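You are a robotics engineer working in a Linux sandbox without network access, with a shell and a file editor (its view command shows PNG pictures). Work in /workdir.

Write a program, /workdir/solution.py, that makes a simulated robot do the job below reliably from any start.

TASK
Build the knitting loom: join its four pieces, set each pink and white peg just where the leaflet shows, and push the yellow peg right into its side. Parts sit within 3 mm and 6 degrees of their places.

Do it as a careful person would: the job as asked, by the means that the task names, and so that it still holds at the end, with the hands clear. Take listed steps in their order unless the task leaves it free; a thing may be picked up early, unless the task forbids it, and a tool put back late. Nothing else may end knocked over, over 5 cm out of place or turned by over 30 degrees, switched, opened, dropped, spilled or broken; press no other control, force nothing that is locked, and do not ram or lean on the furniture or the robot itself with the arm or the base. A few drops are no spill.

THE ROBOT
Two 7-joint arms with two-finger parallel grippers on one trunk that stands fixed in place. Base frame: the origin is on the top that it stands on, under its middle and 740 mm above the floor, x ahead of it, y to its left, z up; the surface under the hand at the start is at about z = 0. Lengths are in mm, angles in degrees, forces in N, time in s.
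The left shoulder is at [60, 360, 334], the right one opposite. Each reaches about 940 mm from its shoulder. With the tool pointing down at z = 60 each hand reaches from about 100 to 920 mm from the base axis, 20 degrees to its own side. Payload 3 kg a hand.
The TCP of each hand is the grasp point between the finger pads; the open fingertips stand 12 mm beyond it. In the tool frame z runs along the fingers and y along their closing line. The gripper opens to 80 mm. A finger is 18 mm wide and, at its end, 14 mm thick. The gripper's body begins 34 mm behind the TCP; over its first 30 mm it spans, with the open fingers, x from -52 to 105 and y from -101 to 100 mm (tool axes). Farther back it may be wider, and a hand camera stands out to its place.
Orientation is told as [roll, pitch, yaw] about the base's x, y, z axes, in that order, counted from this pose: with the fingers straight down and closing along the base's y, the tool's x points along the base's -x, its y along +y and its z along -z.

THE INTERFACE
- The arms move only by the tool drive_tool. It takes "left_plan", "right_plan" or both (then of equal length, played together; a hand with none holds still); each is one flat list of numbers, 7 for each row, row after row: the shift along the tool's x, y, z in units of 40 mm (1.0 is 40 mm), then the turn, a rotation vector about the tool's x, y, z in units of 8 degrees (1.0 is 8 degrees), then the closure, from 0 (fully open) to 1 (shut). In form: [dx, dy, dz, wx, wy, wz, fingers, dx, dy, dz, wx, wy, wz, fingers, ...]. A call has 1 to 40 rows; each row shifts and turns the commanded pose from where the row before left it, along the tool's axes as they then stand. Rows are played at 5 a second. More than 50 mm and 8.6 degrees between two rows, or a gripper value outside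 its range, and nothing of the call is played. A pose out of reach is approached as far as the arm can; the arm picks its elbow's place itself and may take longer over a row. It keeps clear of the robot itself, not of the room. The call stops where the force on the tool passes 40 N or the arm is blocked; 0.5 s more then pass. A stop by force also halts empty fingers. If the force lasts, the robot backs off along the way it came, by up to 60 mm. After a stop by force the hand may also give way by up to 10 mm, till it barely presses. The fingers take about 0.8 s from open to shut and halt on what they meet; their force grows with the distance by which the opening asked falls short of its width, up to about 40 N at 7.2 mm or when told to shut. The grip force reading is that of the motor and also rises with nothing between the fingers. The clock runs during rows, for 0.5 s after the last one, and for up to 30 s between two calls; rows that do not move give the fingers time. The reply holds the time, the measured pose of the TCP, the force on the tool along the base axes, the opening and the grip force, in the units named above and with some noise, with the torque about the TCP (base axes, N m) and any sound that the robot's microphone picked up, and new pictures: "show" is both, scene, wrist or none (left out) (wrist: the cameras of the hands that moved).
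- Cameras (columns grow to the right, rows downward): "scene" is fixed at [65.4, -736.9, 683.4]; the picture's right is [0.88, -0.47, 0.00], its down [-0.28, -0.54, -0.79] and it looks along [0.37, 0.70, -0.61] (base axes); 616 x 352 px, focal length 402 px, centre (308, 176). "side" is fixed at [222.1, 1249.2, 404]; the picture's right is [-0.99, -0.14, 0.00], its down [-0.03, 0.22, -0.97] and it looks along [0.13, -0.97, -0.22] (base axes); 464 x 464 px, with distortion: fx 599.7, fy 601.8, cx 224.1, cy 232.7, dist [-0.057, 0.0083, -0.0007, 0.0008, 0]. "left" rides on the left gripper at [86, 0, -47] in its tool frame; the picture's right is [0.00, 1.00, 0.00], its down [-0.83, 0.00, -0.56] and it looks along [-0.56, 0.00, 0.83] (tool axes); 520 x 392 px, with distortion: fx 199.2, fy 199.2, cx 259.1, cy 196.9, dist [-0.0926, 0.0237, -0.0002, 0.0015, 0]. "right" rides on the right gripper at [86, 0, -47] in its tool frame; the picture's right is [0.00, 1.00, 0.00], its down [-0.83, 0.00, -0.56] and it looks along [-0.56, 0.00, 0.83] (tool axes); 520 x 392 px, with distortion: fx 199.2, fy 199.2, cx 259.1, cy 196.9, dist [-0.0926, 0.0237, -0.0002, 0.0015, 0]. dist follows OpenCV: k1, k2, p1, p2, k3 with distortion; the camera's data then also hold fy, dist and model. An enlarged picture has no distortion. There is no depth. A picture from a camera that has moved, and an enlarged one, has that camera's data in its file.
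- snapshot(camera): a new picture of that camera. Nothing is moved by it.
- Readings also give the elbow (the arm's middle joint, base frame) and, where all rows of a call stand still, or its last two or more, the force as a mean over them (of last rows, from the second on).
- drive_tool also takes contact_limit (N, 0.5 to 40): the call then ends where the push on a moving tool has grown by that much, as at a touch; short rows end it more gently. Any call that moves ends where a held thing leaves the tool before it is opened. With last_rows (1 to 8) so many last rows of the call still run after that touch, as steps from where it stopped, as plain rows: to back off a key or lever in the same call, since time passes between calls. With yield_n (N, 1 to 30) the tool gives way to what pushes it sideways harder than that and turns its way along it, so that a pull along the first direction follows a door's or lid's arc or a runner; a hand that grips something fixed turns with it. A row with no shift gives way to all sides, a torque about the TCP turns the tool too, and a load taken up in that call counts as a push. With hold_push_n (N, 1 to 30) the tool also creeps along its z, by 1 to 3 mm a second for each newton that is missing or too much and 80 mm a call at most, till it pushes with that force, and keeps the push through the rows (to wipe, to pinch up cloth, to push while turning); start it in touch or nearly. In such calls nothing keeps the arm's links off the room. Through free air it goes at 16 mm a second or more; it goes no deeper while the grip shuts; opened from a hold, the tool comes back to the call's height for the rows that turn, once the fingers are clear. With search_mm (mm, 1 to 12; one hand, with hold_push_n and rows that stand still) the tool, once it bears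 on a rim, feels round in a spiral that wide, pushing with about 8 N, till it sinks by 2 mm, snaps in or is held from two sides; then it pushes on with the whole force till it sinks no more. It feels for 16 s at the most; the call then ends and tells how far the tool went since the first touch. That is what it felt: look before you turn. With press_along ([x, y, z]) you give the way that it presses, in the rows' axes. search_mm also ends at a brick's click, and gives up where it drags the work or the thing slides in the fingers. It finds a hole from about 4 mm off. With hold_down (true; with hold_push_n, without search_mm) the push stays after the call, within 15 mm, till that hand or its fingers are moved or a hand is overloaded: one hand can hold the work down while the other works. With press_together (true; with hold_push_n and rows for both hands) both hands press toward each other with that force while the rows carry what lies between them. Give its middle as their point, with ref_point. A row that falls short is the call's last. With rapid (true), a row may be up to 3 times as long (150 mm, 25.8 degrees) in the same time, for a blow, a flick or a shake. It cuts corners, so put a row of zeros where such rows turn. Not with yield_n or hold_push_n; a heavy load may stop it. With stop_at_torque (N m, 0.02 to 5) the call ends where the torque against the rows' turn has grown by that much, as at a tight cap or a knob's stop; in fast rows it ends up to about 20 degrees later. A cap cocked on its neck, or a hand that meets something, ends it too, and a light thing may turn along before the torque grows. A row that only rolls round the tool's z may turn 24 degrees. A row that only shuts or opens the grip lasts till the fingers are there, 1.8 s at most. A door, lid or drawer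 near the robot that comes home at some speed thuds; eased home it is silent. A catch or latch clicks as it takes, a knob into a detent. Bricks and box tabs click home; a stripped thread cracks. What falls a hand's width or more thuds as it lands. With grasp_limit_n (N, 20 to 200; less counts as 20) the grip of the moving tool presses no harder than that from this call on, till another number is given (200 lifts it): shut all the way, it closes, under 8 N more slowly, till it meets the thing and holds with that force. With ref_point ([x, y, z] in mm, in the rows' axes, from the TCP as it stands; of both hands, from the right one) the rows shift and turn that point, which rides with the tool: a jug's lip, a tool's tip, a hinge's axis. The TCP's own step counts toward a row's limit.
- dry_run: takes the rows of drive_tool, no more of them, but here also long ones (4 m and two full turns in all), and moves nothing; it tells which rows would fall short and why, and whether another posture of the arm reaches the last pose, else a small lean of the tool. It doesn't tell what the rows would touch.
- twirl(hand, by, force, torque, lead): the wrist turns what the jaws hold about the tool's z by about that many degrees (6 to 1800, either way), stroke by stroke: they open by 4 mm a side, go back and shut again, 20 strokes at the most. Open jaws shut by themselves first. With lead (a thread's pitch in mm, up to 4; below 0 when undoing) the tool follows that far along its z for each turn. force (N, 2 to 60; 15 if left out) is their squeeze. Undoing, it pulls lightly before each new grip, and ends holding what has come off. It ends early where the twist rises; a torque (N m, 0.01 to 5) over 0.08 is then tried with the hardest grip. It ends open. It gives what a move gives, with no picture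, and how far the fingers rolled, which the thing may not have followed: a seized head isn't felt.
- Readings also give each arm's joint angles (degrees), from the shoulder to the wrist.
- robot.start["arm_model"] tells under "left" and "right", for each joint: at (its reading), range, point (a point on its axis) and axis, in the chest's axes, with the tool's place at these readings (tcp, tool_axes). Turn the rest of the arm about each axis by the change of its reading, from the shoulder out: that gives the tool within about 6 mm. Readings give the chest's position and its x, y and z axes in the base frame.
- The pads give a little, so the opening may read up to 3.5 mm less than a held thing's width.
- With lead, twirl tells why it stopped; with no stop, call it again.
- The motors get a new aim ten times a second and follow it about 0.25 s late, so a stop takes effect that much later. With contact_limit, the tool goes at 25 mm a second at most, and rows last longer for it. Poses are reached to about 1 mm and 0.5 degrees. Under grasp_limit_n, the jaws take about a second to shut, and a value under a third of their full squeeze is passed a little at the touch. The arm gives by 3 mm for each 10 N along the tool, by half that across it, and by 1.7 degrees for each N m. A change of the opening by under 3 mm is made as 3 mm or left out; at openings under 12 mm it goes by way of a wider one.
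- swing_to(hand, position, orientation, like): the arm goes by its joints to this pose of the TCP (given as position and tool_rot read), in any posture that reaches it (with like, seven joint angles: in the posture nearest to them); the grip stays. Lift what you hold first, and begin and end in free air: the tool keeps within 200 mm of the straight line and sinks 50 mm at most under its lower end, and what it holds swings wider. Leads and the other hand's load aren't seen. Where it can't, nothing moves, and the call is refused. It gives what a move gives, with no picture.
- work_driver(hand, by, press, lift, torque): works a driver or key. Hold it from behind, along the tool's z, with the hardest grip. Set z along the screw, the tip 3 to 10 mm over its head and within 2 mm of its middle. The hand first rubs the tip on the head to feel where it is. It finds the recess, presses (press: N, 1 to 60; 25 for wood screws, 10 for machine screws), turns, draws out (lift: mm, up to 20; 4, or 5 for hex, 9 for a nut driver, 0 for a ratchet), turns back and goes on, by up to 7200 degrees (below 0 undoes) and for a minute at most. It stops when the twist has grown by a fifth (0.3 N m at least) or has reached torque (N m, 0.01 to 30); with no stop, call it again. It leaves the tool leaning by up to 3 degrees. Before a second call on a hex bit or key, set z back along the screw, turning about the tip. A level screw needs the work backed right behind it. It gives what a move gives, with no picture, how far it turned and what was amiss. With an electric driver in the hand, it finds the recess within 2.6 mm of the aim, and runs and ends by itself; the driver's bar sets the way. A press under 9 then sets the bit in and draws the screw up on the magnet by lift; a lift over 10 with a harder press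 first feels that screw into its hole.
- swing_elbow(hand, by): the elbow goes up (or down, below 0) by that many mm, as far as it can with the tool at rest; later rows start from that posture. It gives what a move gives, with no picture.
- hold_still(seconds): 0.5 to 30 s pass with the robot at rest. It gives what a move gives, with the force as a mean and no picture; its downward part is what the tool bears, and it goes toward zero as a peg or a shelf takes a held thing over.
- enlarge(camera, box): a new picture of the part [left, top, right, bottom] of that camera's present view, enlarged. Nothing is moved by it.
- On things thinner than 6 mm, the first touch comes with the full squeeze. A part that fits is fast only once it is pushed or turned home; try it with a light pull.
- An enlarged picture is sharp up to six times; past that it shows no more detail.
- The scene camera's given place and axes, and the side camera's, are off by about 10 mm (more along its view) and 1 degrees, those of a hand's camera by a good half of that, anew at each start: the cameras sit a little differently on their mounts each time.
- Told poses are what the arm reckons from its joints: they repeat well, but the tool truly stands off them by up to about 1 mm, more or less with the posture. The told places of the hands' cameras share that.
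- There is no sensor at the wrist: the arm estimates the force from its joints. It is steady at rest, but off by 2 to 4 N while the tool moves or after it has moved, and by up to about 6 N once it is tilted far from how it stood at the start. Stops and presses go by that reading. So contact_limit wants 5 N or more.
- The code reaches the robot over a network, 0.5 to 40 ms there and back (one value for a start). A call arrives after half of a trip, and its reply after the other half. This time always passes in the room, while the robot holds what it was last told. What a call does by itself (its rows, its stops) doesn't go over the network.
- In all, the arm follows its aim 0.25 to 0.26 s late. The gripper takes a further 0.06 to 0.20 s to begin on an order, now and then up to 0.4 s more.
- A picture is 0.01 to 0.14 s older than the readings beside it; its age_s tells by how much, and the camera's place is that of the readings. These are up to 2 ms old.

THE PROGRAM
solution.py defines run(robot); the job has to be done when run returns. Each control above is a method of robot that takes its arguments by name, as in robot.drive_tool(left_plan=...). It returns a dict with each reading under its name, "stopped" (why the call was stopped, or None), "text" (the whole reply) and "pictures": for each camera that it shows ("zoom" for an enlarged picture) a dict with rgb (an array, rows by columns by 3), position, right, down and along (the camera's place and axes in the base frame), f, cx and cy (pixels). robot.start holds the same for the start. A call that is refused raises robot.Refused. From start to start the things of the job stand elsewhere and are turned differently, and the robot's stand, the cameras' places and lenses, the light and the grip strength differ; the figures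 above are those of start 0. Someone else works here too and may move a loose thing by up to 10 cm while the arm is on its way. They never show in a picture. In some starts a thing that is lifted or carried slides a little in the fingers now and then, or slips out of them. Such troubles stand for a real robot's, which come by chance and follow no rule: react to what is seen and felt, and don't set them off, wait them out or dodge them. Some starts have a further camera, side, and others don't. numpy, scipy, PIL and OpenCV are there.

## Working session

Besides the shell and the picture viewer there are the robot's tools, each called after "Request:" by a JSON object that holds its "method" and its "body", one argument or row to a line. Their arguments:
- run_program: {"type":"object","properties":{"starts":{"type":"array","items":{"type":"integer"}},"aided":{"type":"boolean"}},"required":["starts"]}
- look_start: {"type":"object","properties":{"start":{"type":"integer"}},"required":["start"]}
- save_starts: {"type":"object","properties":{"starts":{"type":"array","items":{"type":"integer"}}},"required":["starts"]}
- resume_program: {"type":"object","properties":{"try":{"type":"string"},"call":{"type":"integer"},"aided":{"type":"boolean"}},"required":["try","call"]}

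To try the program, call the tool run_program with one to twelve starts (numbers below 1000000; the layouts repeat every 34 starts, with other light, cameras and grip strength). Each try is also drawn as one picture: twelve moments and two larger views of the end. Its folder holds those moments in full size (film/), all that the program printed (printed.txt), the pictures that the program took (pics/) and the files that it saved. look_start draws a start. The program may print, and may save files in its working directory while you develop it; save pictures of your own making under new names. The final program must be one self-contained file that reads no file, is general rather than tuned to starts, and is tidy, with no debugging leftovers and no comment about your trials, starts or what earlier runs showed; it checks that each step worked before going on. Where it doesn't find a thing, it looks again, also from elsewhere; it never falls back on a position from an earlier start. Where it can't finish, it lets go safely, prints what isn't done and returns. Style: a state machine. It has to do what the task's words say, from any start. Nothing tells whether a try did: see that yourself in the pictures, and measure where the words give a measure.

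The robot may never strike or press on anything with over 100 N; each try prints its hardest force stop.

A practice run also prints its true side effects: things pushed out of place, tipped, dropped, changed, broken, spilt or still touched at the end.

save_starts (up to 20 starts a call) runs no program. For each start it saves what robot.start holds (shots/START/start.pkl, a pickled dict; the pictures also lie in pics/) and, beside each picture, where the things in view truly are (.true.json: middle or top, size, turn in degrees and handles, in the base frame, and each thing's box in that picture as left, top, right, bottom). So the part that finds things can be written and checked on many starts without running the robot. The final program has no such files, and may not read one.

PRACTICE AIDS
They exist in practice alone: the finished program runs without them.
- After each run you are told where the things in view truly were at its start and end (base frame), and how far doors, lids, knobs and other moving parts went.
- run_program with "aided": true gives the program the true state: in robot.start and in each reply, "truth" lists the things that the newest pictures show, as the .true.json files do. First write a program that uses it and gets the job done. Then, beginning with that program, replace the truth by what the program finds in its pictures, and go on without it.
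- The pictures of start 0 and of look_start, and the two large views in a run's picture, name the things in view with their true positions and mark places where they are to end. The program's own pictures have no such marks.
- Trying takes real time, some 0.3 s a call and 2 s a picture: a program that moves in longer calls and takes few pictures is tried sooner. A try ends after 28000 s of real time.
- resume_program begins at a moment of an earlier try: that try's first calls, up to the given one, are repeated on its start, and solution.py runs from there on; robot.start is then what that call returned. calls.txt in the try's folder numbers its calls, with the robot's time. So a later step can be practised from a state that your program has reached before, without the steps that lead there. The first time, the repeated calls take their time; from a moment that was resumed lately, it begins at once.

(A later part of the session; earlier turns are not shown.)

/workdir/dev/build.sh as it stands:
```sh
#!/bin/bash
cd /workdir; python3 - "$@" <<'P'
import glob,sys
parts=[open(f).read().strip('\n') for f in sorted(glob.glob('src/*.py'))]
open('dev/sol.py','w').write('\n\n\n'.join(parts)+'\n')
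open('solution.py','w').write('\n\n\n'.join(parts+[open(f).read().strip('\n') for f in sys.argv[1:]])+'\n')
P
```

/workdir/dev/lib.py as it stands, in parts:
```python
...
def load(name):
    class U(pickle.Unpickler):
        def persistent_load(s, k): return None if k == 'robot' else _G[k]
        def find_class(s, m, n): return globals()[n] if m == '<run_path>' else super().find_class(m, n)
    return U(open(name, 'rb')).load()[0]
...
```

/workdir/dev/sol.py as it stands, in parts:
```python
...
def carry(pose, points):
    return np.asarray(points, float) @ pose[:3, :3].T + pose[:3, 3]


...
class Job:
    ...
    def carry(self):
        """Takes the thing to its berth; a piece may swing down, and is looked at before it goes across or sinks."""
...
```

View /workdir/runs/060_start196/d0258_carry.jpg

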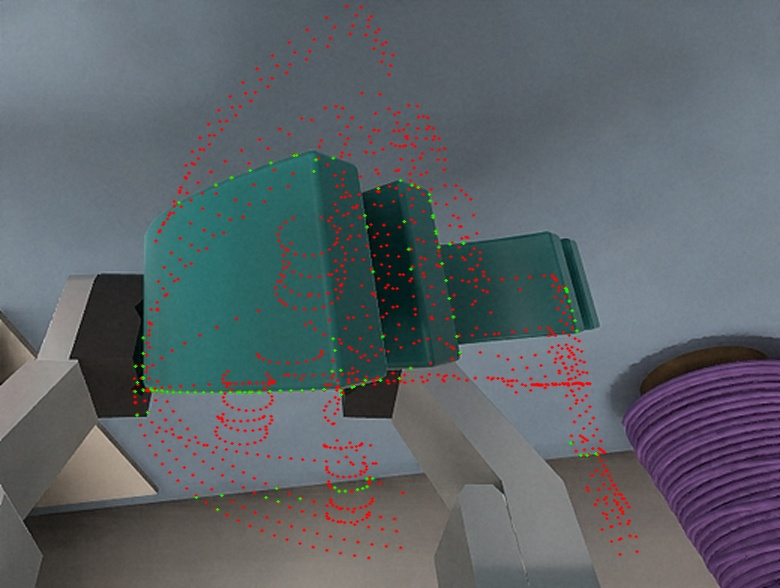

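View /workdir/runs/060_start196/d0255_fetch.jpg

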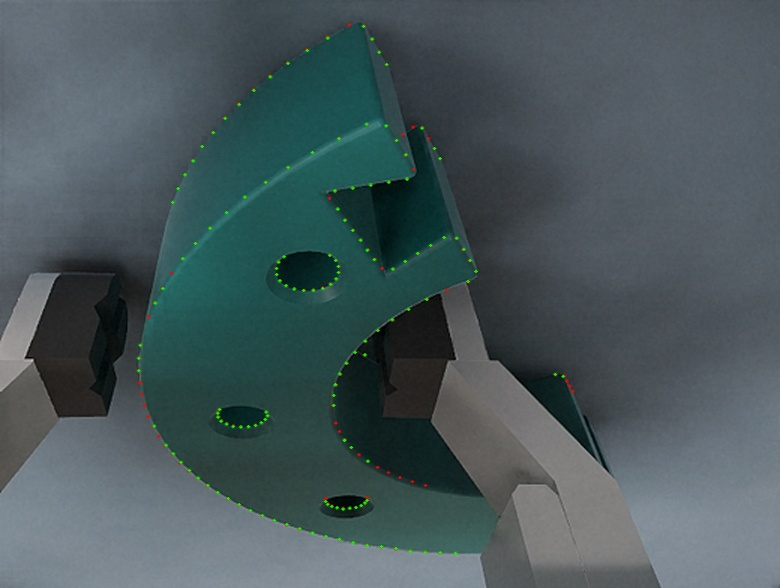

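View /workdir/runs/060_start196/d0324_carry.jpg

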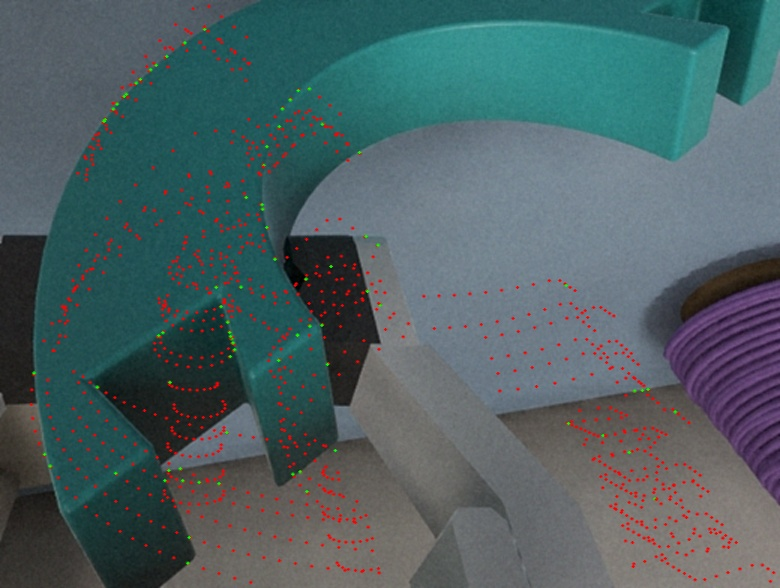

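```bash
cd /workdir && cat src/60_planning.py
```

```text
# ---------------------------------------------------------------- planning

@dataclass(eq=False)
class Grasp:
    """The tool's pose in a thing's frame; `joints` are the dovetail seats that its camera sees well.

    With a skew the fingers come down turned about the vertical, and swing the thing square as they shut.
    With a roll they come down turned about a peg's axis.  With no opening they come down beside the thing, to shove it.
    """
    pose: np.ndarray
    opening: float
    cost: float
    joints: tuple = ()
    skew: float = 0.0
    roll: float = 0.0

    def on(self, pose):
        """The tool's pose for taking a thing that has this pose."""
        tool = pose @ frame(yaw=self.roll) @ self.pose
        return shifted(frame(yaw=self.skew) @ shifted(tool, -tool[:3, 3]), tool[:3, 3])


def tip_depth(lean):
    """How far the lowest edge of a leaning fingertip is below the TCP."""
    return 12 * math.cos(math.radians(lean)) + 9 * abs(math.sin(math.radians(lean)))


def roomy(shape, grasps):
    """Those grasps with which the hand's body stays clear of the thing that it holds."""
    return [grasp for grasp in grasps
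            if box_distance(carry(inv(grasp.pose), shape.balls[:, :3]), BODY_BOXES).min() > 3]


def with_skews(shape, grasps):
    """The grasps, followed by their skewed forms, which square a thing up less well far from its middle."""
    return grasps + [Grasp(grasp.pose, grasp.opening + 0.65 * abs(skew),
                           grasp.cost + 2 + abs(skew) / 15 + 3 * (norm(grasp.pose[:3, 3] - shape.middle) > 25),
                           skew=skew)
                     for grasp in grasps for skew in (-45, -28, -14, 14, 28, 45)]


LEANS = {0: 0.0, 15: 1.2, -15: 2.0, 30: 2.5, -28: 4.0, 40: 4.0, 47: 5.0}
BAR_GRASPS = with_skews(BAR, roomy(BAR, [
    Grasp(tool_frame(x, 0, 2.5 + tip_depth(lean), yaw, lean), 46, cost + abs(x) / 25,
          ("teal bar",) * (lean in (0, 15) and -20 < x * math.cos(math.radians(yaw)) <= 0))
    for lean, cost in LEANS.items() for x in (0, -19, 19, -45, 45) for yaw in (0, 180)]))
BEND_GRASPS = roomy(BEND, [
    Grasp(frame(yaw=side * along) @ tool_frame(49.5, 0, 2.5 + tip_depth(lean), -side * 90, lean), 46,
          cost + abs(along - 30) / 60, (seat,) * (lean in (0, 15) and 15 <= along <= 60))
    for lean, cost in LEANS.items() for seat, side in BENDS.items() for along in range(-75, 76, 15)])
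TUMBLED_GRASPS = {shape: [Grasp(inv(face) @ raised(grasp.pose, 6 * (abs(face[2, 2]) < 0.5)), 54, grasp.cost)
                          for face in faces for grasp in grasps if not grasp.skew]
                  for shape, grasps, faces in ((BAR, BAR_GRASPS, [frame(), UPSIDE_DOWN, *ON_SIDE]),
                                               (BEND, BEND_GRASPS, [frame(), UPSIDE_DOWN]))}
UPRIGHT_GRASPS = [Grasp(tool_frame(0, 0, height, 0, lean), 24, cost + more)
                  for height, more in ((34, 0), (41, 3)) for lean, cost in {**LEANS, 55: 6.0}.items()]
LYING_GRASPS = with_skews(PEG, [
    Grasp(inv(lying_pose(frame())) @ tool_frame(x, 0, 1.5 + tip_depth(lean), yaw, lean), 22, cost + more)
    for lean, cost in {0: 0.0, 15: 0.3, -15: 0.6, 30: 0.6, -28: 2.0, 48: 1.0}.items()
    for x, more in ((-6, 2), (0, 0), (10 if lean == 48 else 5, 0), (13, 3)) for yaw in (0, 180)])
CRADLE_GRASPS = [Grasp(frame(z=along, pitch=-90) @ tool_frame(0, 0, tip_depth(lean) - 5.1, yaw, lean), 26,
                       cost + abs(roll) / 4 + abs(lean) / 12, roll=roll)
                 for lean in (0, 26, -26, 42) for roll in (0, -8, 8)
                 for yaw, along, cost in ((0, 29.6, 1), (180, 28, 0))]
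ENDWAYS_GRASPS = [Grasp(inv(lying_pose(frame())) @ tool_frame(0, 0, 1.2 + tip_depth(0), yaw), 66, 5.0)
                  for yaw in (90, -90)]


def grasps_for(thing):
    if thing.tumbled:
        return TUMBLED_GRASPS[thing.shape]
    if thing.shape is not PEG:
        return BAR_GRASPS if thing.shape is BAR else BEND_GRASPS
    if thing.upright:
        return UPRIGHT_GRASPS
    return CRADLE_GRASPS + ENDWAYS_GRASPS if thing.colour == "yellow" else LYING_GRASPS


def workable(tool):
    """Whether the fingers point down steeply enough, and close along a nearly level line."""
    return tool[2, 2] < -0.55 and abs(tool[2, 1]) < 0.35


def suits(grasp, berth):
    """Whether a thing can be put into a berth with this grasp, the camera being high enough to see a hole."""
    if berth.depth == HEIGHT:
        return berth.seat in grasp.joints
    tool = berth.pose @ grasp.pose
    steep = tool[2, 2] < -0.95 if berth.seat == YELLOW else workable(tool)
    return steep and not grasp.skew and (not berth.hosts or tool[2, 0] > -0.35)


@dataclass(eq=False)
class Task:
    """A thing goes from its origin, which is its pose turned by one of its symmetries, into a berth."""
    thing: Thing
    origin: np.ndarray
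    berth: Berth
    arm: Arm
    grasp: Grasp
    cost: float

    @property
    def pick(self):
        return self.grasp.on(self.origin)

    @property
    def over_pick(self):
        return raised(self.pick, 72)

    def over_berth(self, held):
        """The tool's pose from which the berth is looked at first."""
        tool = shifted(self.berth.pose, (self.berth.depth + 9) * self.berth.outward) @ inv(held)
        return raised(tool, 40 if self.berth.seat == YELLOW else 0 if self.thing.shape is PEG else 15)


def rate(room, arm, tool, opening, sight):
    """The cost of having the hand at a pose, where it has to see a point; infinite if it can't be there."""
    if not workable(tool):
        return math.inf
    spare = min(arm.spare_reach(tool), arm.spare_reach(raised(tool, max(0.0, 125 - tool[2, 3]))))
    gap = room.hand_gap(tool, opening, 14) if spare > 0 else 0
    forearm_gap = room.gap(arm.wrist(tool), [FOREARM_BOX], 40) if gap > 1.2 else -math.inf
    if forearm_gap < -15:
        return math.inf
    return (5 * ramp(gap, 8, 1) ** 2 + 0.5 * ramp(gap, 14, 4) + 6 * ramp(forearm_gap, 40, -15) + 2 * ramp(spare, 25, 0)
            + abs(arm.stance(tool)[3] + 30 * arm.side) / 400
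            + ramp(room.sight_gap(sight, carry(raised(tool, 25), MOUNT[:3, 3])), 8, 1))


def cheapest(costs, room, pose):
    """Of some arms and grasps, each with a cost, the best for a thing at this pose: the whole cost and the pair."""
    best = math.inf, None
    for (arm, grasp), own in sorted(costs.items(), key=lambda item: item[1]):
        if own < best[0] - 0.7:
            total = own + rate(room, arm, pose @ grasp.pose, grasp.opening, raised(pose, 22)[:3, 3])
            best = (total, (arm, grasp)) if total < best[0] else best
    return best


def racked(thing):
    return thing.shape is PEG and thing.upright and thing.pose[2, 3] > 5


def postures(thing):
    """The poses in which a thing may be put down on the table with its middle over the origin, the best first."""
    if thing.shape is PEG:
        return [frame()] * (thing.colour != "yellow") + [lying_pose(frame())] * (not thing.upright)
    others = [*ON_END, *ON_SIDE, UPSIDE_DOWN] if thing.shape is BAR else [ON_RIM, UPSIDE_DOWN]
    poses = [frame(), *others] if thing.tumbled else [frame()]
    return [shifted(pose, carry(pose, thing.shape.middle) * [-1, -1, 0]) for pose in poses]


class Planner:
    """Chooses arms, grasps and places for the things as they stand now."""

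    def __init__(self, arms, clutter, things):
        self.arms = arms
        self.clutter = clutter
        self.things = things

    def room(self, without=(), extra=()):
        """The room without some things; the yellow peg's cradle leaves space for the fingers."""
        cradled = any(thing.colour == "yellow" for thing in without)
        things = [thing for thing in self.things if thing not in without and not (cradled and thing.shape is CRADLE)]
        return Room(self.clutter, things + list(extra), self.arms)

    def holds(self, thing, room=None):
        """For each arm and grasp that can take the thing: the cost, and the thing's pose turned to suit it."""
        room = room or self.room([thing])
        poses = [thing.pose @ turn for turn in symmetries(thing)] if thing.shape is PEG else [thing.pose]
        holds = {}
        for grasp, arm in itertools.product(grasps_for(thing), self.arms):
            if grasp.skew and any(cost < 5 and not other.skew for (_, other), (cost, _) in holds.items()):
                break
            costs = [rate(room, arm, grasp.on(pose), grasp.opening, raised(pose, 22)[:3, 3]) for pose in poses]
            swung = grasp.on(thing.pose) @ inv(grasp.pose)
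            if min(costs) < math.inf and not (grasp.skew and room.gap(swung, [thing.shape.box], 5) < 5):
                holds[arm, grasp] = grasp.cost + min(costs), poses[np.argmin(costs)]
        return holds

    def late_holds(self, peg, model):
        """The holds on a loose peg that will be left when the racks are empty and a finished loom stands."""
        movable = [thing for thing in self.things if thing.shape not in (RACK, CRADLE)]
        return self.holds(peg, self.room(movable, model.pieces + model.pegs))

    def hemmed_in(self, thing, model):
        """Whether a lying peg has to be moved before the loom's pegs keep the hands from it."""
        near = thing.shape is PEG and not thing.upright and apart(thing.pose, model.site) < 260
        return near and not self.late_holds(thing, model)

    @staticmethod
    def settings(room, arm, grasp, berth):
        """The ways to put a thing into a berth with an arm and a grasp, as (cost, turned berth), the best first."""
        if not suits(grasp, berth):
            return []
        model = Thing(*KINDS.get(berth.seat, (PEG if berth.depth else BEND, "")), berth.pose)
        mouth = raised(berth.pose, 16)[:3, 3]
        ways = [(rate(room, arm, way.pose @ grasp.pose, grasp.opening, mouth), way)
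                for way in map(berth.turned, symmetries(model))]
        return sorted((way for way in ways if way[0] < math.inf), key=lambda way: way[0])

    def tasks(self, things, berths):
        """Ways to bring one of the things straight into one of the berths: two for each arm and grasp."""
        room, ways = self.room(things if len(things) == 1 else ()), {}
        for thing in things:
            for hold, (cost, origin) in self.holds(thing).items():
                if hold not in ways:
                    ways[hold] = sorted((way for berth in berths for way in self.settings(room, *hold, berth)[:2]),
                                        key=lambda way: way[0])
                yield from (Task(thing, origin, way, *hold, cost + more) for more, way in ways[hold][:2])

    def onward(self, thing, berths, better):
        """For the arms and grasps that can bring a thing to one of the berths, or to a better posture, the cost."""
        room = self.room([thing] + [other for other in self.things if {thing.shape, other.shape} <= {BAR, BEND}])
        costs = {}
        for arm, grasp in itertools.product(self.arms, grasps_for(thing)):
            ways = [cost for berth in berths for cost, _ in self.settings(room, arm, grasp, berth)[:1]]
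            ways += [4 + 10 * bool(rank) for rank, pose in enumerate(better) if suits(grasp, Berth("", [], pose))]
            if ways:
                costs[arm, grasp] = grasp.cost + min(ways)
        return costs

    def detours(self, thing, berths, model):
        """Ways to put a thing on a free spot, clear of the finished loom, from where it can go on to a berth."""
        room, holds = self.room([thing], model.pieces + model.pegs * (thing.shape is PEG)), self.holds(thing)
        for rank, posture in enumerate(postures(thing)):
            first = {hold: cost for hold, (cost, _) in holds.items() if workable(posture @ hold[1].pose)}
            second = self.onward(replace(thing, pose=posture), berths, postures(thing)[:rank]) if first else {}
            for spot, cost in self.free_spots(room, thing, first, second) if second else []:
                for yaw in range(0, 360, 30):
                    pose = frame(*spot, 0, yaw) @ posture
                    if room.gap(pose, [thing.shape.box], 15) >= 15 and not in_the_way(replace(thing, pose=pose), model):
                        (there, hold), (further, _) = cheapest(first, room, pose), cheapest(second, room, pose)
                        if there + further < math.inf:
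                            yield Task(thing, holds[hold][1], Berth("", [], pose), *hold, cost + there + further)

    def shoves(self, bar):
        """Ways to push a bar, lengthwise or sideways, to where a hand can take it."""
        room, rest = self.room(), self.room([bar])
        for (turn, behind), length in itertools.product(((0, 92), (180, 92), (90, 40), (270, 40)), (50, 90)):
            way = bar.pose[:3, :3] @ frame(yaw=turn)[:3, 0]
            free = all(rest.gap(shifted(bar.pose, run * way), [BAR.box], 8) >= 8 for run in (length / 2, length))
            holds = self.holds(replace(bar, pose=shifted(bar.pose, (length - 15) * way)), rest) if free else {}
            for arm, yaw, lean in itertools.product(self.arms if holds else (), range(0, 360, 30), (0, 15, -15, -28)):
                beside = frame(yaw=turn) @ tool_frame(-behind, 0, 2.5 + tip_depth(lean), yaw, lean)
                grasp = Grasp(beside, 0, LEANS[lean])
                cost = grasp.cost + bool(yaw % 90) + min(cost for cost, _ in holds.values())
                for run in (0, length / 2, length):
                    tool, sight = shifted(grasp.on(bar.pose), run * way), raised(bar.pose, 22)[:3, 3]
                    cost += rate(rest if run else room, arm, tool, 0, sight) / 3 if cost < math.inf else 0
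                if cost < math.inf:
                    yield Task(bar, bar.pose, Berth("", [], shifted(bar.pose, length * way)), arm, grasp, cost)

    def resting_place(self, task):
        """Where to put down a thing that can't be set: where it came from, but a peg from a rack on the table."""
        room, hold = self.room([task.thing]), {(task.arm, task.grasp): 0.0}
        places = [(20.0 * racked(replace(task.thing, pose=task.origin)), task.pick @ inv(task.grasp.pose))]
        for spot, cost in self.free_spots(room, task.thing, hold) if places[0][0] else []:
            places += [(cost + cheapest(hold, room, pose)[0], pose)
                       for pose in (frame(*spot, 0, yaw) for yaw in range(0, 360, 30))]
        return min(places, key=lambda place: place[0])[1]

    @staticmethod
    def free_spots(room, thing, *legs):
        """A few roomy spots for a thing, each with a cost, that an arm of each leg of its way reaches with ease."""
        space = np.minimum(room.free_space(FLOOR), room.free_space(FLOOR, 40) - 30)
        strain = np.max([np.min([np.abs(np.linalg.norm(FLOOR - arm.base[:2], axis=1) - 500)
                                 for arm in {arm for arm, _ in leg}], axis=0) for leg in legs], axis=0)
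        needed = 40 if thing.shape is PEG else 55
        costs = (3 * ramp(space, needed + 60, needed) + 3 * ramp(strain, 120, 300)
                 + np.linalg.norm(FLOOR - thing.place[:2], axis=1) / 600)
        costs[(space < needed) | (strain > 290)] = math.inf
        for _ in range(6):
            if costs.min() < math.inf:
                spot = FLOOR[costs.argmin()]
                yield spot, costs.min()
                costs[np.linalg.norm(FLOOR - spot, axis=1) < 80] = math.inf

    def sites(self):
        """Places for the loom that are roomy and in reach, each with a rough cost: the best three for each turn."""
        model = Loom.finished(frame())
        ring = np.vstack([piece.bounds[::3] for piece in model.pieces] + [[(0, 65, 0), (0, -65, 0), (0, 0, 0)]])
        lane = [(x, y, 0) for x in (-5, 43) for y in (-90, -125)]
        holes = [model.parts[seat].pose[:3, 3] for seat in PEG_SEATS]
        spots = FLOOR[(np.abs(FLOOR[:, 1]) < 560) & (FLOOR[:, 0] > 130)]
        pieces = [thing for thing in self.things if thing.shape in (BAR, BEND)]
        teal = [cKDTree(piece.balls()[:, :2]) for piece in pieces if piece.colour == "teal"]
        fetchers = {frozenset(arm for arm, _ in self.holds(peg, self.room(pieces + [peg])))
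                    for peg in self.things if peg.shape is PEG}
        room = self.room(pieces)
        for yaw in range(0, 360, 15):
            rings, rims, seats = (spots[:, None] + carry(frame(yaw=yaw), points)[:, :2]
                                  for points in (ring, [*ring, *lane], holes))
            low, middle, high = (room.free_space(rims, above).min(1) for above in (-1, 40, 75))
            costs = 3 * ramp(low, 70, 20) ** 2 + 2 * ramp(middle, 110, 30) ** 2 + 4 * ramp(high, 140, 50) ** 2
            costs[(low < 20) | (high < 50)] = math.inf
            for piece in teal:
                costs += 1.5 * (piece.query(rings, distance_upper_bound=50)[0].min(1) < SITE_MARGIN + 5)
            radii = {arm: np.linalg.norm(seats - arm.base[:2], axis=2) for arm in self.arms}
            strain = {arm: 8 * ramp(radii[arm].max(1), 745, 785) + 4 * ramp(radii[arm].min(1), 320, 200)
                      for arm in self.arms}
            for arms in filter(None, fetchers):
                costs += np.min([strain[arm] for arm in arms], axis=0)
            for _ in range(3):
                if costs.min() < math.inf:
                    spot = spots[costs.argmin()]
                    yield costs.min(), frame(*spot, 0, yaw)
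                    costs[np.linalg.norm(spots - spot, axis=1) < 45] = math.inf

    def choose_site(self):
        """The site at which all the seats can be served with the least trouble."""
        pieces = [thing for thing in self.things if thing.shape in (BAR, BEND)]
        yellow = of_kind(self.things, PEG, "yellow")
        holds, bare = {piece: self.holds(piece) for piece in pieces}, self.room(pieces)
        best = math.inf, None
        for cost, site in sorted(self.sites(), key=lambda item: item[0]):
            if cost >= best[0] - 2:
                break
            loom = Loom.finished(site)
            full = self.room([thing for thing in self.things if thing.shape not in (RACK, CRADLE)], loom.pegs)
            holds.update({peg: self.late_holds(peg, loom) for peg in yellow})
            costs = {}
            for thing, seat in itertools.product(pieces + yellow, [*PIECES, YELLOW]):
                if (thing.shape, thing.colour) == KINDS[seat]:
                    free = thing.colour == "teal" and in_the_way(thing, loom)
                    detour = 0 if free else 5 if seat == YELLOW else 1.5
                    grasps = grasps_for(replace(thing, pose=frame()) if thing.tumbled else thing)
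                    costs[thing, seat] = min(
                        [grasp.cost + way[0] + min(detour, holds[thing].get((arm, grasp), [math.inf])[0])
                         for arm in self.arms for grasp in grasps
                         for way in self.settings(full if seat == YELLOW else bare, arm, grasp, loom.berth(seat))[:1]],
                        default=math.inf)
            bends = of_kind(pieces, BEND, "teal")
            cost += 3 * sum(self.hemmed_in(thing, loom) for thing in self.things)
            cost += sum(value for (_, seat), value in costs.items() if seat not in BENDS)
            cost += min(sum(costs[pair] for pair in zip(bends, seats)) for seats in itertools.permutations(BENDS))
            best = (cost, site) if cost < best[0] else best
        return best[1]


SITE_MARGIN = 32.0


def in_the_way(thing, loom):
    """Whether a loose thing lies where the pieces of this finished loom and the fingers that lay them will be."""
    ring = np.vstack([piece.balls()[:, :2] for piece in loom.pieces])
    return cKDTree(ring).query(thing.balls()[:, :2])[0].min() < (SITE_MARGIN / 2 if thing.shape is PEG else SITE_MARGIN)


def vantages(room, arms, point, bearing):
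    """Arms and tool poses, the best first, that show a point slantwise from about this bearing."""
    found = []
    for arm, aside, turn, lean, away in itertools.product(arms, (0, -20, 20, -38, 38), (0, -30, 30, -60, 60),
                                                          (0, 20), (165, 120)):
        eye = point + carry(frame(yaw=bearing + aside), [away, 0, 185])
        tool = tool_frame(*eye, bearing + aside + 180 + turn, lean) @ frame(*-MOUNT[:3, 3])
        x, y, depth = carry(inv(tool @ MOUNT), point)
        if (abs(x) < 0.8 * depth and -0.65 * depth < y < 0.2 * depth and arm.spare_reach(tool) > 10
                and room.hand_gap(tool, OPEN, 25) >= 25 and room.sight_gap(point, eye) > 5):
            found.append((2 * abs(aside) + abs(turn) + lean - away / 2, arm, tool))
    return sorted(found, key=lambda item: item[0])
```

```bash
cd /workdir && cat src/40_arms.py; sed -n '112,116p;255,262p;321,328p' runs/060_start196/calls.txt | cut -c1-420; cat runs/060_start196/printed.txt | tail -20
```

```text
# ---------------------------------------------------------------- moving the arms

class Trouble(Exception):
    """A step did not go as it should."""


class Rig:
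    """The robot's controls, its latest readings and its two arms."""

    def __init__(self, robot):
        self.robot = robot
        self.readings = dict(robot.start)
        self.arms = [Arm(self, "right", -1), Arm(self, "left", 1)]

    def call(self, control, **arguments):
        try:
            reply = getattr(self.robot, control)(**arguments)
        except self.robot.Refused as refusal:
            raise Trouble(f"{control} was refused: {refusal}") from None
        if control != "dry_run":
            self.readings.update(reply)
        return reply


class Arm:
    """One arm with its hand and camera.

    A stance is a tool pose told from the arm's base: bearing, radius, height, yaw from the bearing, pitch, roll.
    The drift takes a pose as the latest picture has it to the same pose as the arm's readings have it.
    """
    SHOULDER_HEIGHT = 334.0
    PARKING, FAR_PARKING = -45, -100
    TILES = ([30, 0, 270, 181], [250, 0, 490, 181], [30, 160, 270, 341], [250, 160, 490, 341])

    def __init__(self, rig, name, side):
        self.rig = rig
        self.name = name
        self.side = side
        self.base = np.add(rig.readings["arm_model"][name]["point"][0], rig.readings["chest position"]) * [1, 1, 0]
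        self.lens = {key: rig.readings["pictures"][name].get(key) for key in ("f", "cx", "cy", "dist")}
        self.camera = Camera()
        self.closure = 0.0
        self.drift = np.eye(4)
        self.parked = None

    def reading(self, name):
        return np.array(self.rig.readings[f"{self.name}_{name}"], float)

    @property
    def pose(self):
        roll, pitch, yaw = self.reading("tool_rot")
        return frame(*self.reading("position"), yaw, pitch, roll) @ FINGERS_DOWN

    @property
    def width(self):
        return float(self.reading("gripper_width"))

    @property
    def twisted(self):
        """Whether the upper arm has rolled so far round that a long swing may run the first joint into its stop."""
        return abs(self.reading("joint angles")[2]) > 90

    @property
    def other(self):
        return next(arm for arm in self.rig.arms if arm is not self)

    def stance(self, pose):
        offset = pose[:3, 3] - self.base
        turn = (pose @ FINGERS_DOWN)[:3, :3]
        yaw = wrap(yaw_of(turn) - heading(offset) + 45 * self.side) - 45 * self.side
        return np.array([heading(offset), norm(offset[:2]), offset[2], yaw,
                         -math.degrees(math.asin(turn[2, 0])), heading(turn[2, :0:-1])])

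    def pose_at(self, stance):
        bearing, radius, z, yaw, pitch, roll = stance
        place = carry(frame(*self.base, bearing), [radius, 0, z])
        return frame(*place, bearing + yaw, pitch, roll) @ FINGERS_DOWN

    def wrist(self, pose):
        """Where the forearm ends for a tool pose if the elbow is up, with x pointing away from the arm's base."""
        plane = frame(yaw=heading(pose[:3, 3] - self.base))
        outward = carry(plane, [-pose[2, 2], 0, plane[:3, 0] @ pose[:3, 2]])
        return shifted(plane, pose[:3, 3] - 207 * pose[:3, 2] - 88 * outward / norm(outward))

    def spare_reach(self, pose):
        """How far the pose is from the limits of the elbow, in mm, and of the wrist's roll, in degrees."""
        span, yaw = norm(self.wrist(pose)[:3, 3] - self.base - [0, 0, self.SHOULDER_HEIGHT]), self.stance(pose)[3]
        return min(span - 216, 700 - span, 105 - self.side * yaw, 195 + self.side * yaw)

    def balls(self, with_hand):
        """Balls that cover the base and the upper arm, and perhaps the rest of the arm."""
        joints = [self.base, self.base + [0, 0, self.SHOULDER_HEIGHT], self.reading("elbow")]
        if with_hand:
            joints += list(carry(self.pose, [[0, 0, -260], [0, 0, -60]]))
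        return np.array([[*(self.base - [85, 0, 0]), 108]]
                        + [[*point, 85] for a, b in zip(joints, joints[1:]) for point in np.linspace(a, b, 7)])

    def rows(self, poses, step=40.0, turn=8.0):
        """Rows along straight lines from the present pose through the poses; None stands for a row of rest."""
        here, rows = self.pose, []
        for pose in poses:
            six = np.zeros(6) if pose is None else untwist(inv(here) @ pose)
            count = max(1, math.ceil(norm(six[:3]) / step), math.ceil(norm(six[3:]) / turn))
            shift, spin = six[:3] / count, six[3:] / count
            for _ in range(count):
                rows.append([*(shift / 40), *(spin / 8), self.closure])
                shift = shift @ twist([0, 0, 0, *spin])[:3, :3]
            here = here if pose is None else pose
        return rows

    def play(self, rows, **options):
        """Plays rows; tells why they were stopped, or None."""
        self.parked = None
        for first in range(0, len(rows), 40):
            plan = {f"{self.name}_plan": [float(value) for row in rows[first:first + 40] for value in row]}
            stopped = self.rig.call("drive_tool", **plan, **options)["stopped"]
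            if stopped:
                return stopped
        return None

    def try_move(self, *poses, step=40.0, turn=8.0, **options):
        return self.play(self.rows(poses, step, turn), **options)

    def move(self, *poses, **options):
        """Moves through the poses and makes sure that the hand arrives."""
        stopped = self.try_move(*poses, **options)
        miss = untwist(inv(self.pose) @ next(pose for pose in poses[::-1] if pose is not None))
        if stopped or norm(miss[:3]) > 8 or norm(miss[3:]) > 4:
            raise Trouble(f"the {self.name} hand did not arrive: {stopped or 'out of reach'}")

    def can_follow(self, poses):
        """Whether the robot says that the hand can go through these poses from where it is."""
        poses = [pose for pose in poses if pose is not None]
        rows = self.rows([poses[k] for k in np.unique(np.linspace(0, len(poses) - 1, 40).round().astype(int))],
                         math.inf, math.inf)
        if np.linalg.norm(np.array(rows)[:, 3:6], axis=1).sum() * 8 > 715:
            return False
        reply = self.rig.call("dry_run", **{f"{self.name}_plan": [float(value) for row in rows for value in row]})
        return not any("fall short" in key for key in reply)

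    def grip(self, width):
        """Sends the fingers to an opening; a jolt halts them, and they are then sent on."""
        self.closure = 1 - width / OPEN
        if self.try_move(None):
            self.try_move(None)

    def feel_round(self, direction):
        """Presses in a direction and feels round in a small spiral until the held thing sinks in."""
        self.try_move(None, hold_push_n=9, search_mm=3, press_along=(direction @ self.pose[:3, :3]).tolist())

    def perch(self, bearing):
        """Swings the camera high over the table, into a relaxed posture; the bearing counts toward the middle."""
        yaw = -self.side * bearing
        tool = self.pose_at([yaw, 320, 470, 0, 25, 0]) @ frame(*-MOUNT[:3, 3])
        stopped = self.rig.call("swing_to", hand=self.name, position=tool[:3, 3].tolist(), orientation=[0, 25, yaw],
                                like=[bearing, 0, 0, 110, 0, 100, 0])["stopped"]
        if stopped:
            raise Trouble(f"the {self.name} arm was stopped: {stopped}")
        self.parked = bearing if bearing in (self.PARKING, self.FAR_PARKING) else None

    def picture(self, box):
        reply = self.rig.call("enlarge", camera=self.name, box=[float(edge) for edge in box])
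        view = View(reply["pictures"]["zoom"], self.camera, self.pose, self.width,
                    np.vstack([self.balls(False), self.other.balls(True)]))
        self.drift = self.pose @ inv(view.tool)
        return view

    def tiles(self):
        return [self.picture(box) for box in self.TILES]

    def look(self, points):
        """An enlarged picture that shows these points as far as the camera does."""
        seen = carry(inv(self.pose @ self.camera.mount @ self.camera.error), points)
        rays = np.clip(seen[:, :2] / np.maximum(seen[:, 2:], 10), -1.5, 1.5)
        squares = (rays ** 2).sum(1, keepdims=True)
        k1, k2 = (0, 0) if self.lens["dist"] is None else self.lens["dist"][:2]
        pixels = [self.lens["cx"], self.lens["cy"]] + self.lens["f"] * rays * (1 + k1 * squares + k2 * squares ** 2)
        size = np.array([520.0, 392.0])
        low, high = np.clip(pixels.min(0) - 6, 0, size), np.clip(pixels.max(0) + 6, 0, size)
        half = size / 2 * np.clip(((high - low) / size).max(), 1 / 6, 0.95)
        middle = np.clip((low + high) / 2, half, size - half)
        return self.picture(np.r_[middle - half, middle + half])
112 140.3 s enlarge
113 142.0 s drive_tool
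114 143.1 s drive_tool
115 144.4 s drive_tool
116 145.7 s drive_tool
255 310.5 s enlarge
256 312.1 s drive_tool
257 313.5 s drive_tool
258 313.5 s enlarge
259 315.2 s drive_tool
260 324.0 s drive_tool
261 324.9 s drive_tool
262 326.2 s drive_tool
321 396.4 s enlarge
322 397.6 s drive_tool
323 398.9 s drive_tool
324 398.9 s enlarge
325 400.6 s drive_tool
326 407.1 s drive_tool
327 408.2 s drive_tool
328 409.5 s drive_tool
call 114 CARRY: the right hand did not arrive: stopped in row 4 (right hand): the held thing left the tool; the commanded pose is now the measured one
call 194 FETCH: the teal bend is not where it was
call 258 CARRY: the teal bend is not seen in the hand
call 324 CARRY: the teal bend is not seen in the hand
Not done: right bend, left bend, teal bar, pink peg 1, white peg 1, pink peg 2, white peg 2, pink peg 3, white peg 3, pink peg 4, white peg 4, pink peg 5, white peg 5, pink peg 6, white peg 6, pink peg 7, white peg 7, yellow peg
tasks 5 setbacks 4 calls 331 clock 416.1 real 653
```

```bash
cd /workdir && cat dev/lib.py; cat dev/tail.py; cat > /tmp/q.py <<'E'
import glob,sys
sys.path.insert(0,'dev')
from lib import *
for run in ['060_start196','060_start189','060_start191','060_start192','060_start193','057_start135']:
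  for p in sorted(glob.glob(f'runs/{run}/st*_carry.pkl'))[:6]:
    job=load(p)
    t=job.task; r=job.rig.readings
    g=t.grasp.pose
    print(run,p[-14:-10],t.thing.name,t.arm.name,'w',r[t.arm.name+'_gripper_width'],'F',r[t.arm.name+'_grasp_force'],'com in tool',np.round(carry(inv(g),t.thing.shape.middle),1))
E
python3 /tmp/q.py
```

```text
import sys, json, glob, os
from PIL import Image
exec(open('/workdir/dev/sol.py').read()); exec(open('/workdir/dev/tail.py').read())
DEV.log = sys.stdout; DEV.state = 'survey'
def pic(path):
    d = json.load(open(path[:-4] + '.json')); d['rgb'] = np.array(Image.open(path).convert('RGB')); return d
def load(name):
    class U(pickle.Unpickler):
        def persistent_load(s, k): return None if k == 'robot' else _G[k]
        def find_class(s, m, n): return globals()[n] if m == '<run_path>' else super().find_class(m, n)
    return U(open(name, 'rb')).load()[0]
_PM = {}
def callpic(run, call):
    """the picture taken at a call of a run"""
    if run not in _PM:
        calls = [int(l.split()[0]) for l in open(f'/workdir/runs/{run}/calls.txt') if 'enlarge' in l]
        files = sorted(glob.glob(f'/workdir/runs/{run}/pics/*_zoom.png'), key=lambda f: int(os.path.basename(f).split('_')[0]))
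        _PM[run] = dict(zip(calls[::-1], files[::-1]))
    return pic(_PM[run][call])
def before(run, call, state):
    fs = sorted(glob.glob(f'/workdir/runs/{run}/st*_{state}.pkl'))
    return load([x for x in fs if int(x.split('/st')[-1][:4]) < call][-1])
def swept(run, k=-1):
    """the job and the views of a sweep"""
    j = load(sorted(glob.glob(f'/workdir/runs/{run}/st*_swept.pkl'))[k])
    return j, [View(callpic(run, c), *rest) for c, *rest in j.dev_views]
import resource, pickle, os, time, io, traceback
np.set_printoptions(precision=2, suppress=True, linewidth=200)
class DEV: calls = 0; state = ''; log = None; job = None; n = 0; t0 = time.time()
def say(*a):
    DEV.log.write(' '.join(str(round(float(x), 2)) if isinstance(x, float) else str(x) for x in a) + '\n'); DEV.log.flush()
_G = {k: v for k, v in globals().items() if isinstance(v, (type, Prism, Turned))}
for _n in ('BAR_GRASPS', 'BEND_GRASPS', 'UPRIGHT_GRASPS', 'LYING_GRASPS', 'CRADLE_GRASPS', 'ENDWAYS_GRASPS'):
    for _k, _g in enumerate(globals()[_n]): _G[f'{_n}{_k}'] = _g
for _s, _n in ((BAR, 'TBAR'), (BEND, 'TBEND')):
    for _k, _g in enumerate(TUMBLED_GRASPS[_s]): _G[f'{_n}{_k}'] = _g
_ID = {id(v): k for k, v in _G.items()}
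def dev_dump(job, name):
    class P(pickle.Pickler):
        def persistent_id(s, o): return 'robot' if o is job.rig.robot else _ID.get(id(o))
    keep = job.rig.readings; job.rig.readings = {k: v for k, v in keep.items() if k != 'pictures'}
    P(open(name, 'wb')).dump((job, DEV.calls, DEV.state)); job.rig.readings = keep
def dev_load(name, robot):
    class U(pickle.Unpickler):
        def persistent_load(s, k): return robot if k == 'robot' else _G[k]
    return U(open(name, 'rb')).load()
_call = Rig.call
def call(self, control, **a):
    DEV.calls += 1
    r = _call(self, control, **a)
    if r.get('stopped') or r.get('sound'): say('    !', DEV.calls, control, (r.get('stopped') or '')[:90], r.get('sound') or '', [(r.get(h + '_position'), r.get(h + '_wrist_force')) for h in ('right', 'left') if h + '_plan' in a])
    if control == 'dry_run' and 'every' not in r['text']: say('    dry', r['text'][:200])
    return r
Rig.call = call
_fit = fit_shape
def fit_shape(shape, colours, guess, views, slack, reach, others=(), axes=np.eye(4)):
    f = _fit(shape, colours, guess, views, slack, reach, others, axes)
    if len(views) == 1 and DEV.state != 'survey':
        v = views[0]; sc = 1.5
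        if not hasattr(v, 'im'): v.im = cv2.resize(v.rgb[..., ::-1], None, fx=sc, fy=sc, interpolation=cv2.INTER_CUBIC); v.nm = f'd{DEV.calls:04d}_{DEV.state}.jpg'
        c = visible_contour(v, shape, f.pose, others)
        for u in v.project(carry(f.pose, c.points)): cv2.circle(v.im, tuple(int(x) for x in np.clip(((u+.5)*sc-.5)*16, -1e6, 1e6)), 14, (0, 0, 255), -1, cv2.LINE_AA, 4)
        for m in f.matches:
            for u, e in zip(m.pixels, m.misses(f.pose)):
                if abs(e) < .9: cv2.circle(v.im, tuple(int(x) for x in ((u+.5)*sc-.5)*16), 16, (0, 255, 0), -1, cv2.LINE_AA, 4)
        cv2.imwrite(v.nm, v.im)
        mid = carry(guess, shape.middle); d = axes[:3, :3].T @ (carry(f.pose, shape.middle) - mid)
        say('      fit', DEV.calls, type(shape).__name__[0], '+'.join(sorted(colours)), 'r', reach, 'q', f.quality, 'n', sum(m.sought for m in f.matches), d, axes[:3, :3].T @ untwist(f.pose @ inv(guess))[3:])
    return f
_measure = Job.measure
def measure(self):
    p = _measure(self); say('    meas', untwist(p), 'F', self.task.arm.force, 'w', self.task.arm.width); return p
Job.measure = measure
def _wrap(name):
    f = getattr(Job, name)
    def g(self):
        DEV.state = name
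        if name in ('choose', 'fetch', 'recover', 'inspect', 'carry'): dev_dump(self, f'st{DEV.calls:04d}_{name}.pkl')
        say(name.upper(), 'call', DEV.calls, 'clock', self.rig.readings['clock'], 'real', round(time.time() - DEV.t0))
        try: r = f(self)
        except Trouble as t: say('  TROUBLE', t); print('call', DEV.calls, end=' '); raise
        t = self.task
        if name == 'choose' and t:
            st = t.arm.stance
            say('  task', t.thing.name, t.origin[:3, 3].round(), '->', t.berth.seat or 'spot', t.berth.pose[:3, 3].round(), t.arm.name, 'cost', t.cost, 'pick', st(t.pick).round(), 'put', st(t.berth.pose @ t.grasp.pose).round())
        if name == 'plan_site': say('  site', self.loom.site[:2, 3], yaw_of(self.loom.site))
        if name == 'survey':
            say('  found', dict(Counter(x.colour + ('' if x.shape is PEG else '_f') for x in self.things)), 'lying', sum(x.shape is PEG and not x.upright for x in self.things) - 1, 'seated', len(self.loom.parts), 'MB', resource.getrusage(0).ru_maxrss // 1024)
        if name == 'aim' and t.berth.seat == 'teal bar':
            a, b = map(open_socket, t.berth.hosts, BENDS); say('  gap error', norm(a - b) - 125.0, [wrap(yaw_of(h.pose) - yaw_of(t.berth.pose) - k) for h, k in zip(t.berth.hosts, (0, 180))])
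        return r
    setattr(Job, name, g)
for _s in State:
    if _s is not State.END: _wrap(_s.name.lower())
_take = Loom.take
def take(self, seat, thing):
    if DEV.state == 'check' and seat != 'purple bar': say('  seated', seat, 'misfit', self.misfit(seat, thing), carry(inv(self.berth(seat).pose), thing.pose[:3, 3]))
    _take(self, seat, thing)
Loom.take = take
_try = Arm.try_move
def try_move(self, *p, **k):
    if DEV.state == 'release' and k.get('contact_limit'): say('  rock')
    return _try(self, *p, **k)
Arm.try_move = try_move
_shc = side_hole_contrast
def side_hole_contrast(v, p):
    c = _shc(v, p); say('  side hole contrast', c); return c
_picture = Arm.picture
def picture(self, box):
    v = _picture(self, box); v.call = DEV.calls; return v
Arm.picture = picture
_sweep = Job.sweep
def sweep(self, shift):
    views = _sweep(self, shift)
    self.dev_views = [(v.call, v.camera, v.reading, v.width, v.robot_balls) for v in views]
    dev_dump(self, f'st{DEV.calls:04d}_swept.pkl'); del self.dev_views
    return views
Job.sweep = sweep
MOST_SETBACKS = 3
def run(robot):
    DEV.log = open('log.txt', 'w')
    if 'arm_model' in robot.start and robot.start['clock'] == 0: job = Job(robot)
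    else:
        words = min((l.split() for l in open('/workdir/dev/resume.txt') if l.strip()), key=lambda w: abs(dev_load(w[0], robot)[0].rig.readings['clock'] - robot.start['clock']))
        job, DEV.calls, state = dev_load(words[0], robot); job.__dict__.setdefault('history', [])
        if len(words) > 1: globals()['MOST_TASKS'] = len(job.history) + int(words[1])
        if len(words) > 2: exec(open(words[2]).read(), globals()); state = globals().get('state', state)
        job.rig.readings.update(robot.start)
        first = getattr(Job, state); sv = Job.survey
        def once(self): Job.survey = sv; return first(self)
        Job.survey = once
    try: job.run()
    except Exception: say(traceback.format_exc()); raise
    print('tasks', len(job.history), 'setbacks', sum(1 for l in open('log.txt') if 'TROUBLE' in l), 'calls', DEV.calls, 'clock', job.rig.readings['clock'], 'real', round(time.time() - DEV.t0))
Camera.mount = MOUNT
Arm.force = property(lambda self: self.reading('wrist_force'))
060_start196 0113 purple bar right w 29.8 F 36.8 com in tool [0.  0.  3.5]
060_start196 0176 purple bar right w 29.8 F 36.0 com in tool [0.  0.  3.5]
060_start196 0256 teal bend left w 30.9 F 36.9 com in tool [-16.3  21.3   3.5]
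060_start196 0322 teal bend right w 31.4 F 36.8 com in tool [-23.   26.5   3.5]
060_start189 0065 teal bend right w 30.7 F 41.6 com in tool [-16.3  21.3   3.5]
060_start189 0084 purple bar right w 29.9 F 41.5 com in tool [0.  0.  3.5]
060_start189 0107 teal bend right w 31.5 F 42.4 com in tool [-23.  -26.5   3.5]
060_start189 0208 teal bend left w 31.2 F 41.9 com in tool [19.9 41.1 25.2]
060_start189 0227 teal bend left w 31.2 F 41.6 com in tool [-16.3  21.3   3.5]
060_start189 0257 teal bar left w 29.9 F 41.8 com in tool [0.  0.  3.5]
060_start191 0068 purple bar right w 29.9 F 32.9 com in tool [-3.2  0.   5.5]
060_start191 0093 teal bend left w 31.5 F 33.1 com in tool [-23.  -26.5   3.5]
060_start191 0123 teal bend right w 32.0 F 33.1 com in tool [-10.6 -18.1  -0.5]
060_start191 0142 teal bend right w 31.1 F 33.0 com in tool [-16.3  21.3   3.5]
060_start191 0170 teal bar right w 29.9 F 32.9 com in tool [0.  0.  3.5]
060_start191 0202 pink peg right w 11.3 F 33.5 com in tool [0.  0.  7.8]
060_start192 0066 purple bar left w 29.8 F 30.8 com in tool [-19.    0.    3.5]
060_start192 0088 teal bend left w 31.2 F 30.9 com in tool [-16.3 -21.3   3.5]
060_start192 0112 teal bend left w 31.9 F 31.4 com in tool [-10.6  18.1  -0.5]
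060_start192 0131 teal bend left w 31.2 F 31.0 com in tool [-16.3  21.3   3.5]
060_start192 0158 teal bar left w 29.8 F 30.3 com in tool [42.1 -0.  16.9]
060_start192 0177 teal bar left w 29.8 F 31.5 com in tool [0.  0.  3.5]
060_start193 0064 purple bar right w 30.0 F 31.7 com in tool [0.  0.  3.5]
060_start193 0089 teal bend left w 31.0 F 31.8 com in tool [-16.3  21.3   3.5]
060_start193 0120 teal bend right w 31.4 F 32.3 com in tool [ 19.9 -41.1  25.2]
060_start193 0139 teal bend right w 31.0 F 32.1 com in tool [-16.3 -21.3   3.5]
060_start193 0168 teal bar right w 30.0 F 31.8 com in tool [-1.4 -0.   5.2]
060_start193 0199 pink peg left w 11.2 F 32.0 com in tool [0.  0.  7.8]
057_start135 0127 purple bar right w 30.0 F 28.7 com in tool [16.9  0.  10.2]
057_start135 0193 purple bar right w 30.0 F 29.2 com in tool [-1.4  0.   5.2]
057_start135 0218 teal bend left w 31.4 F 28.7 com in tool [ -9.5 -18.1   3.1]
057_start135 0239 teal bend right w 31.2 F 28.7 com in tool [-16.3  21.3   3.5]
057_start135 0267 teal bend left w 31.4 F 28.9 com in tool [25.8 33.2 12.5]
057_start135 0331 teal bend left w 32.4 F 29.1 com in tool [ 16.9 -41.1  27.3]
```

```bash
cd /workdir && sed -i '/^MOST_SETBACKS = 3$/d' dev/tail.py && echo "/workdir/runs/060_start196/st0324_recover.pkl 5" > dev/resume.txt && bash dev/build.sh dev/tail.py && python3 dev/y3.py 060_start189 060_start191 060_start192 060_start193 060_start195 060_start198 060_start199 2>&1 | tail -10; grep -h TROUBLE runs/060*/log.txt | cut -c1-150
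```

```text
060_start189 1.0 [ 0.19 -0.3   0.23] eye [-179.   72.   76.]
060_start191 1.0 [-0.37 -0.44  1.42] eye [-199.   75.   88.]
060_start192 1.0 [ 0.12 -0.19  0.22] eye [-186.   72.   80.]
060_start193 1.0 [ 0.14 -0.06  0.28] eye [-197.   84.   84.]
060_start195 1.0 [0.14 0.04 0.27] eye [-201.   76.   88.]
060_start198 1.0 [ 0.13 -0.15  0.3 ] eye [-192.   80.   90.]
060_start199 1.0 [ 0.17 -0.23  0.4 ] eye [-196.   77.   85.]
  TROUBLE the teal bend is not where it was
  TROUBLE the right hand did not arrive: stopped in row 4 (right hand): the held thing left the tool; the commanded pose is now the measured one
  TROUBLE the teal bend is not where it was
  TROUBLE the teal bend is not seen in the hand
  TROUBLE the teal bend is not seen in the hand
```

Request:
{"method": "resume_program", "body": {
  "try": "060_start196",
  "call": 324
}}

```text
start 196: the program ran to its end; ended at 675 s after 239 calls; force stops 1, the hardest at 40 N; side effects: none; picture: runs/061_start196/film.png
truly, at the start (base frame, mm): knitting loom bar middle [271.0, -750.0, 11.0], turned 56.0 degrees; knitting loom bar middle [315.0, -383.0, 11.0], turned 47.0 degrees; knitting loom bend middle [531.0, -156.0, 11.0], turned -75.0 degrees; knitting loom bend middle [177.0, -550.0, 11.0], turned 57.0 degrees; loom peg middle [122.0, -128.0, 26.0], turned 141.0 degrees; loom peg middle [225.0, -275.0, 36.0], turned -77.0 degrees; loom peg middle [258.0, -222.0, 36.0], turned -77.0 degrees; loom peg middle [267.0, -265.0, 36.0], turned -77.0 degrees; loom peg middle [300.0, -212.0, 36.0], turned -77.0 degrees; loom peg middle [310.0, -255.0, 36.0], turned -77.0 degrees; loom peg middle [343.0, -202.0, 36.0], turned -77.0 degrees; loom peg middle [326.0,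 -824.0, 6.0], turned -91.0 degrees; loom peg middle [190.0, -850.0, 26.0], turned -101.0 degrees; loom peg middle [416.0, -808.0, 36.0], turned -78.0 degrees; loom peg middle [425.0, -851.0, 36.0], turned -78.0 degrees; loom peg middle [459.0, -799.0, 36.0], turned -78.0 degrees
truly, at the end (base frame, mm): knitting loom bar middle [351.0, 3.0, 11.0], turned -30.0 degrees; knitting loom bar middle [315.0, -383.0, 11.0], turned 47.0 degrees; knitting loom bend middle [454.0, 1.0, 11.0], turned -30.0 degrees; knitting loom bend middle [298.0, 91.0, 11.0], turned 150.0 degrees; loom peg middle [122.0, -128.0, 26.0], turned 141.0 degrees; loom peg middle [225.0, -275.0, 36.0], turned -77.0 degrees; loom peg middle [258.0, -222.0, 36.0], turned -77.0 degrees; loom peg middle [267.0, -265.0, 36.0], turned -77.0 degrees; loom peg middle [300.0, -212.0, 36.0], turned -77.0 degrees; loom peg middle [310.0, -255.0, 36.0], turned -77.0 degrees; loom peg middle [343.0, -202.0, 36.0], turned -77.0 degrees; loom peg middle [326.0, -824.0, 6.0], turned -91.0 degrees; loom peg middle [190.0, -850.0, 26.0], turned -101.0 degrees; loom peg middle [416.0, -808.0, 36.0], turned -78.0 degrees; loom peg middle [425.0, -851.0, 36.0], turned -78.0 degrees; loom peg middle [459.0, -799.0, 36.0], turned -78.0 degrees
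call 469 CARRY: the teal bend is not seen in the hand
Not done: teal bar, pink peg 1, white peg 1, pink peg 2, white peg 2, pink peg 3, white peg 3, pink peg 4, white peg 4, pink peg 5, white peg 5, pink peg 6, white peg 6, pink peg 7, white peg 7, yellow peg
tasks 10 setbacks 1 calls 563 clock 674.9 real 603
```

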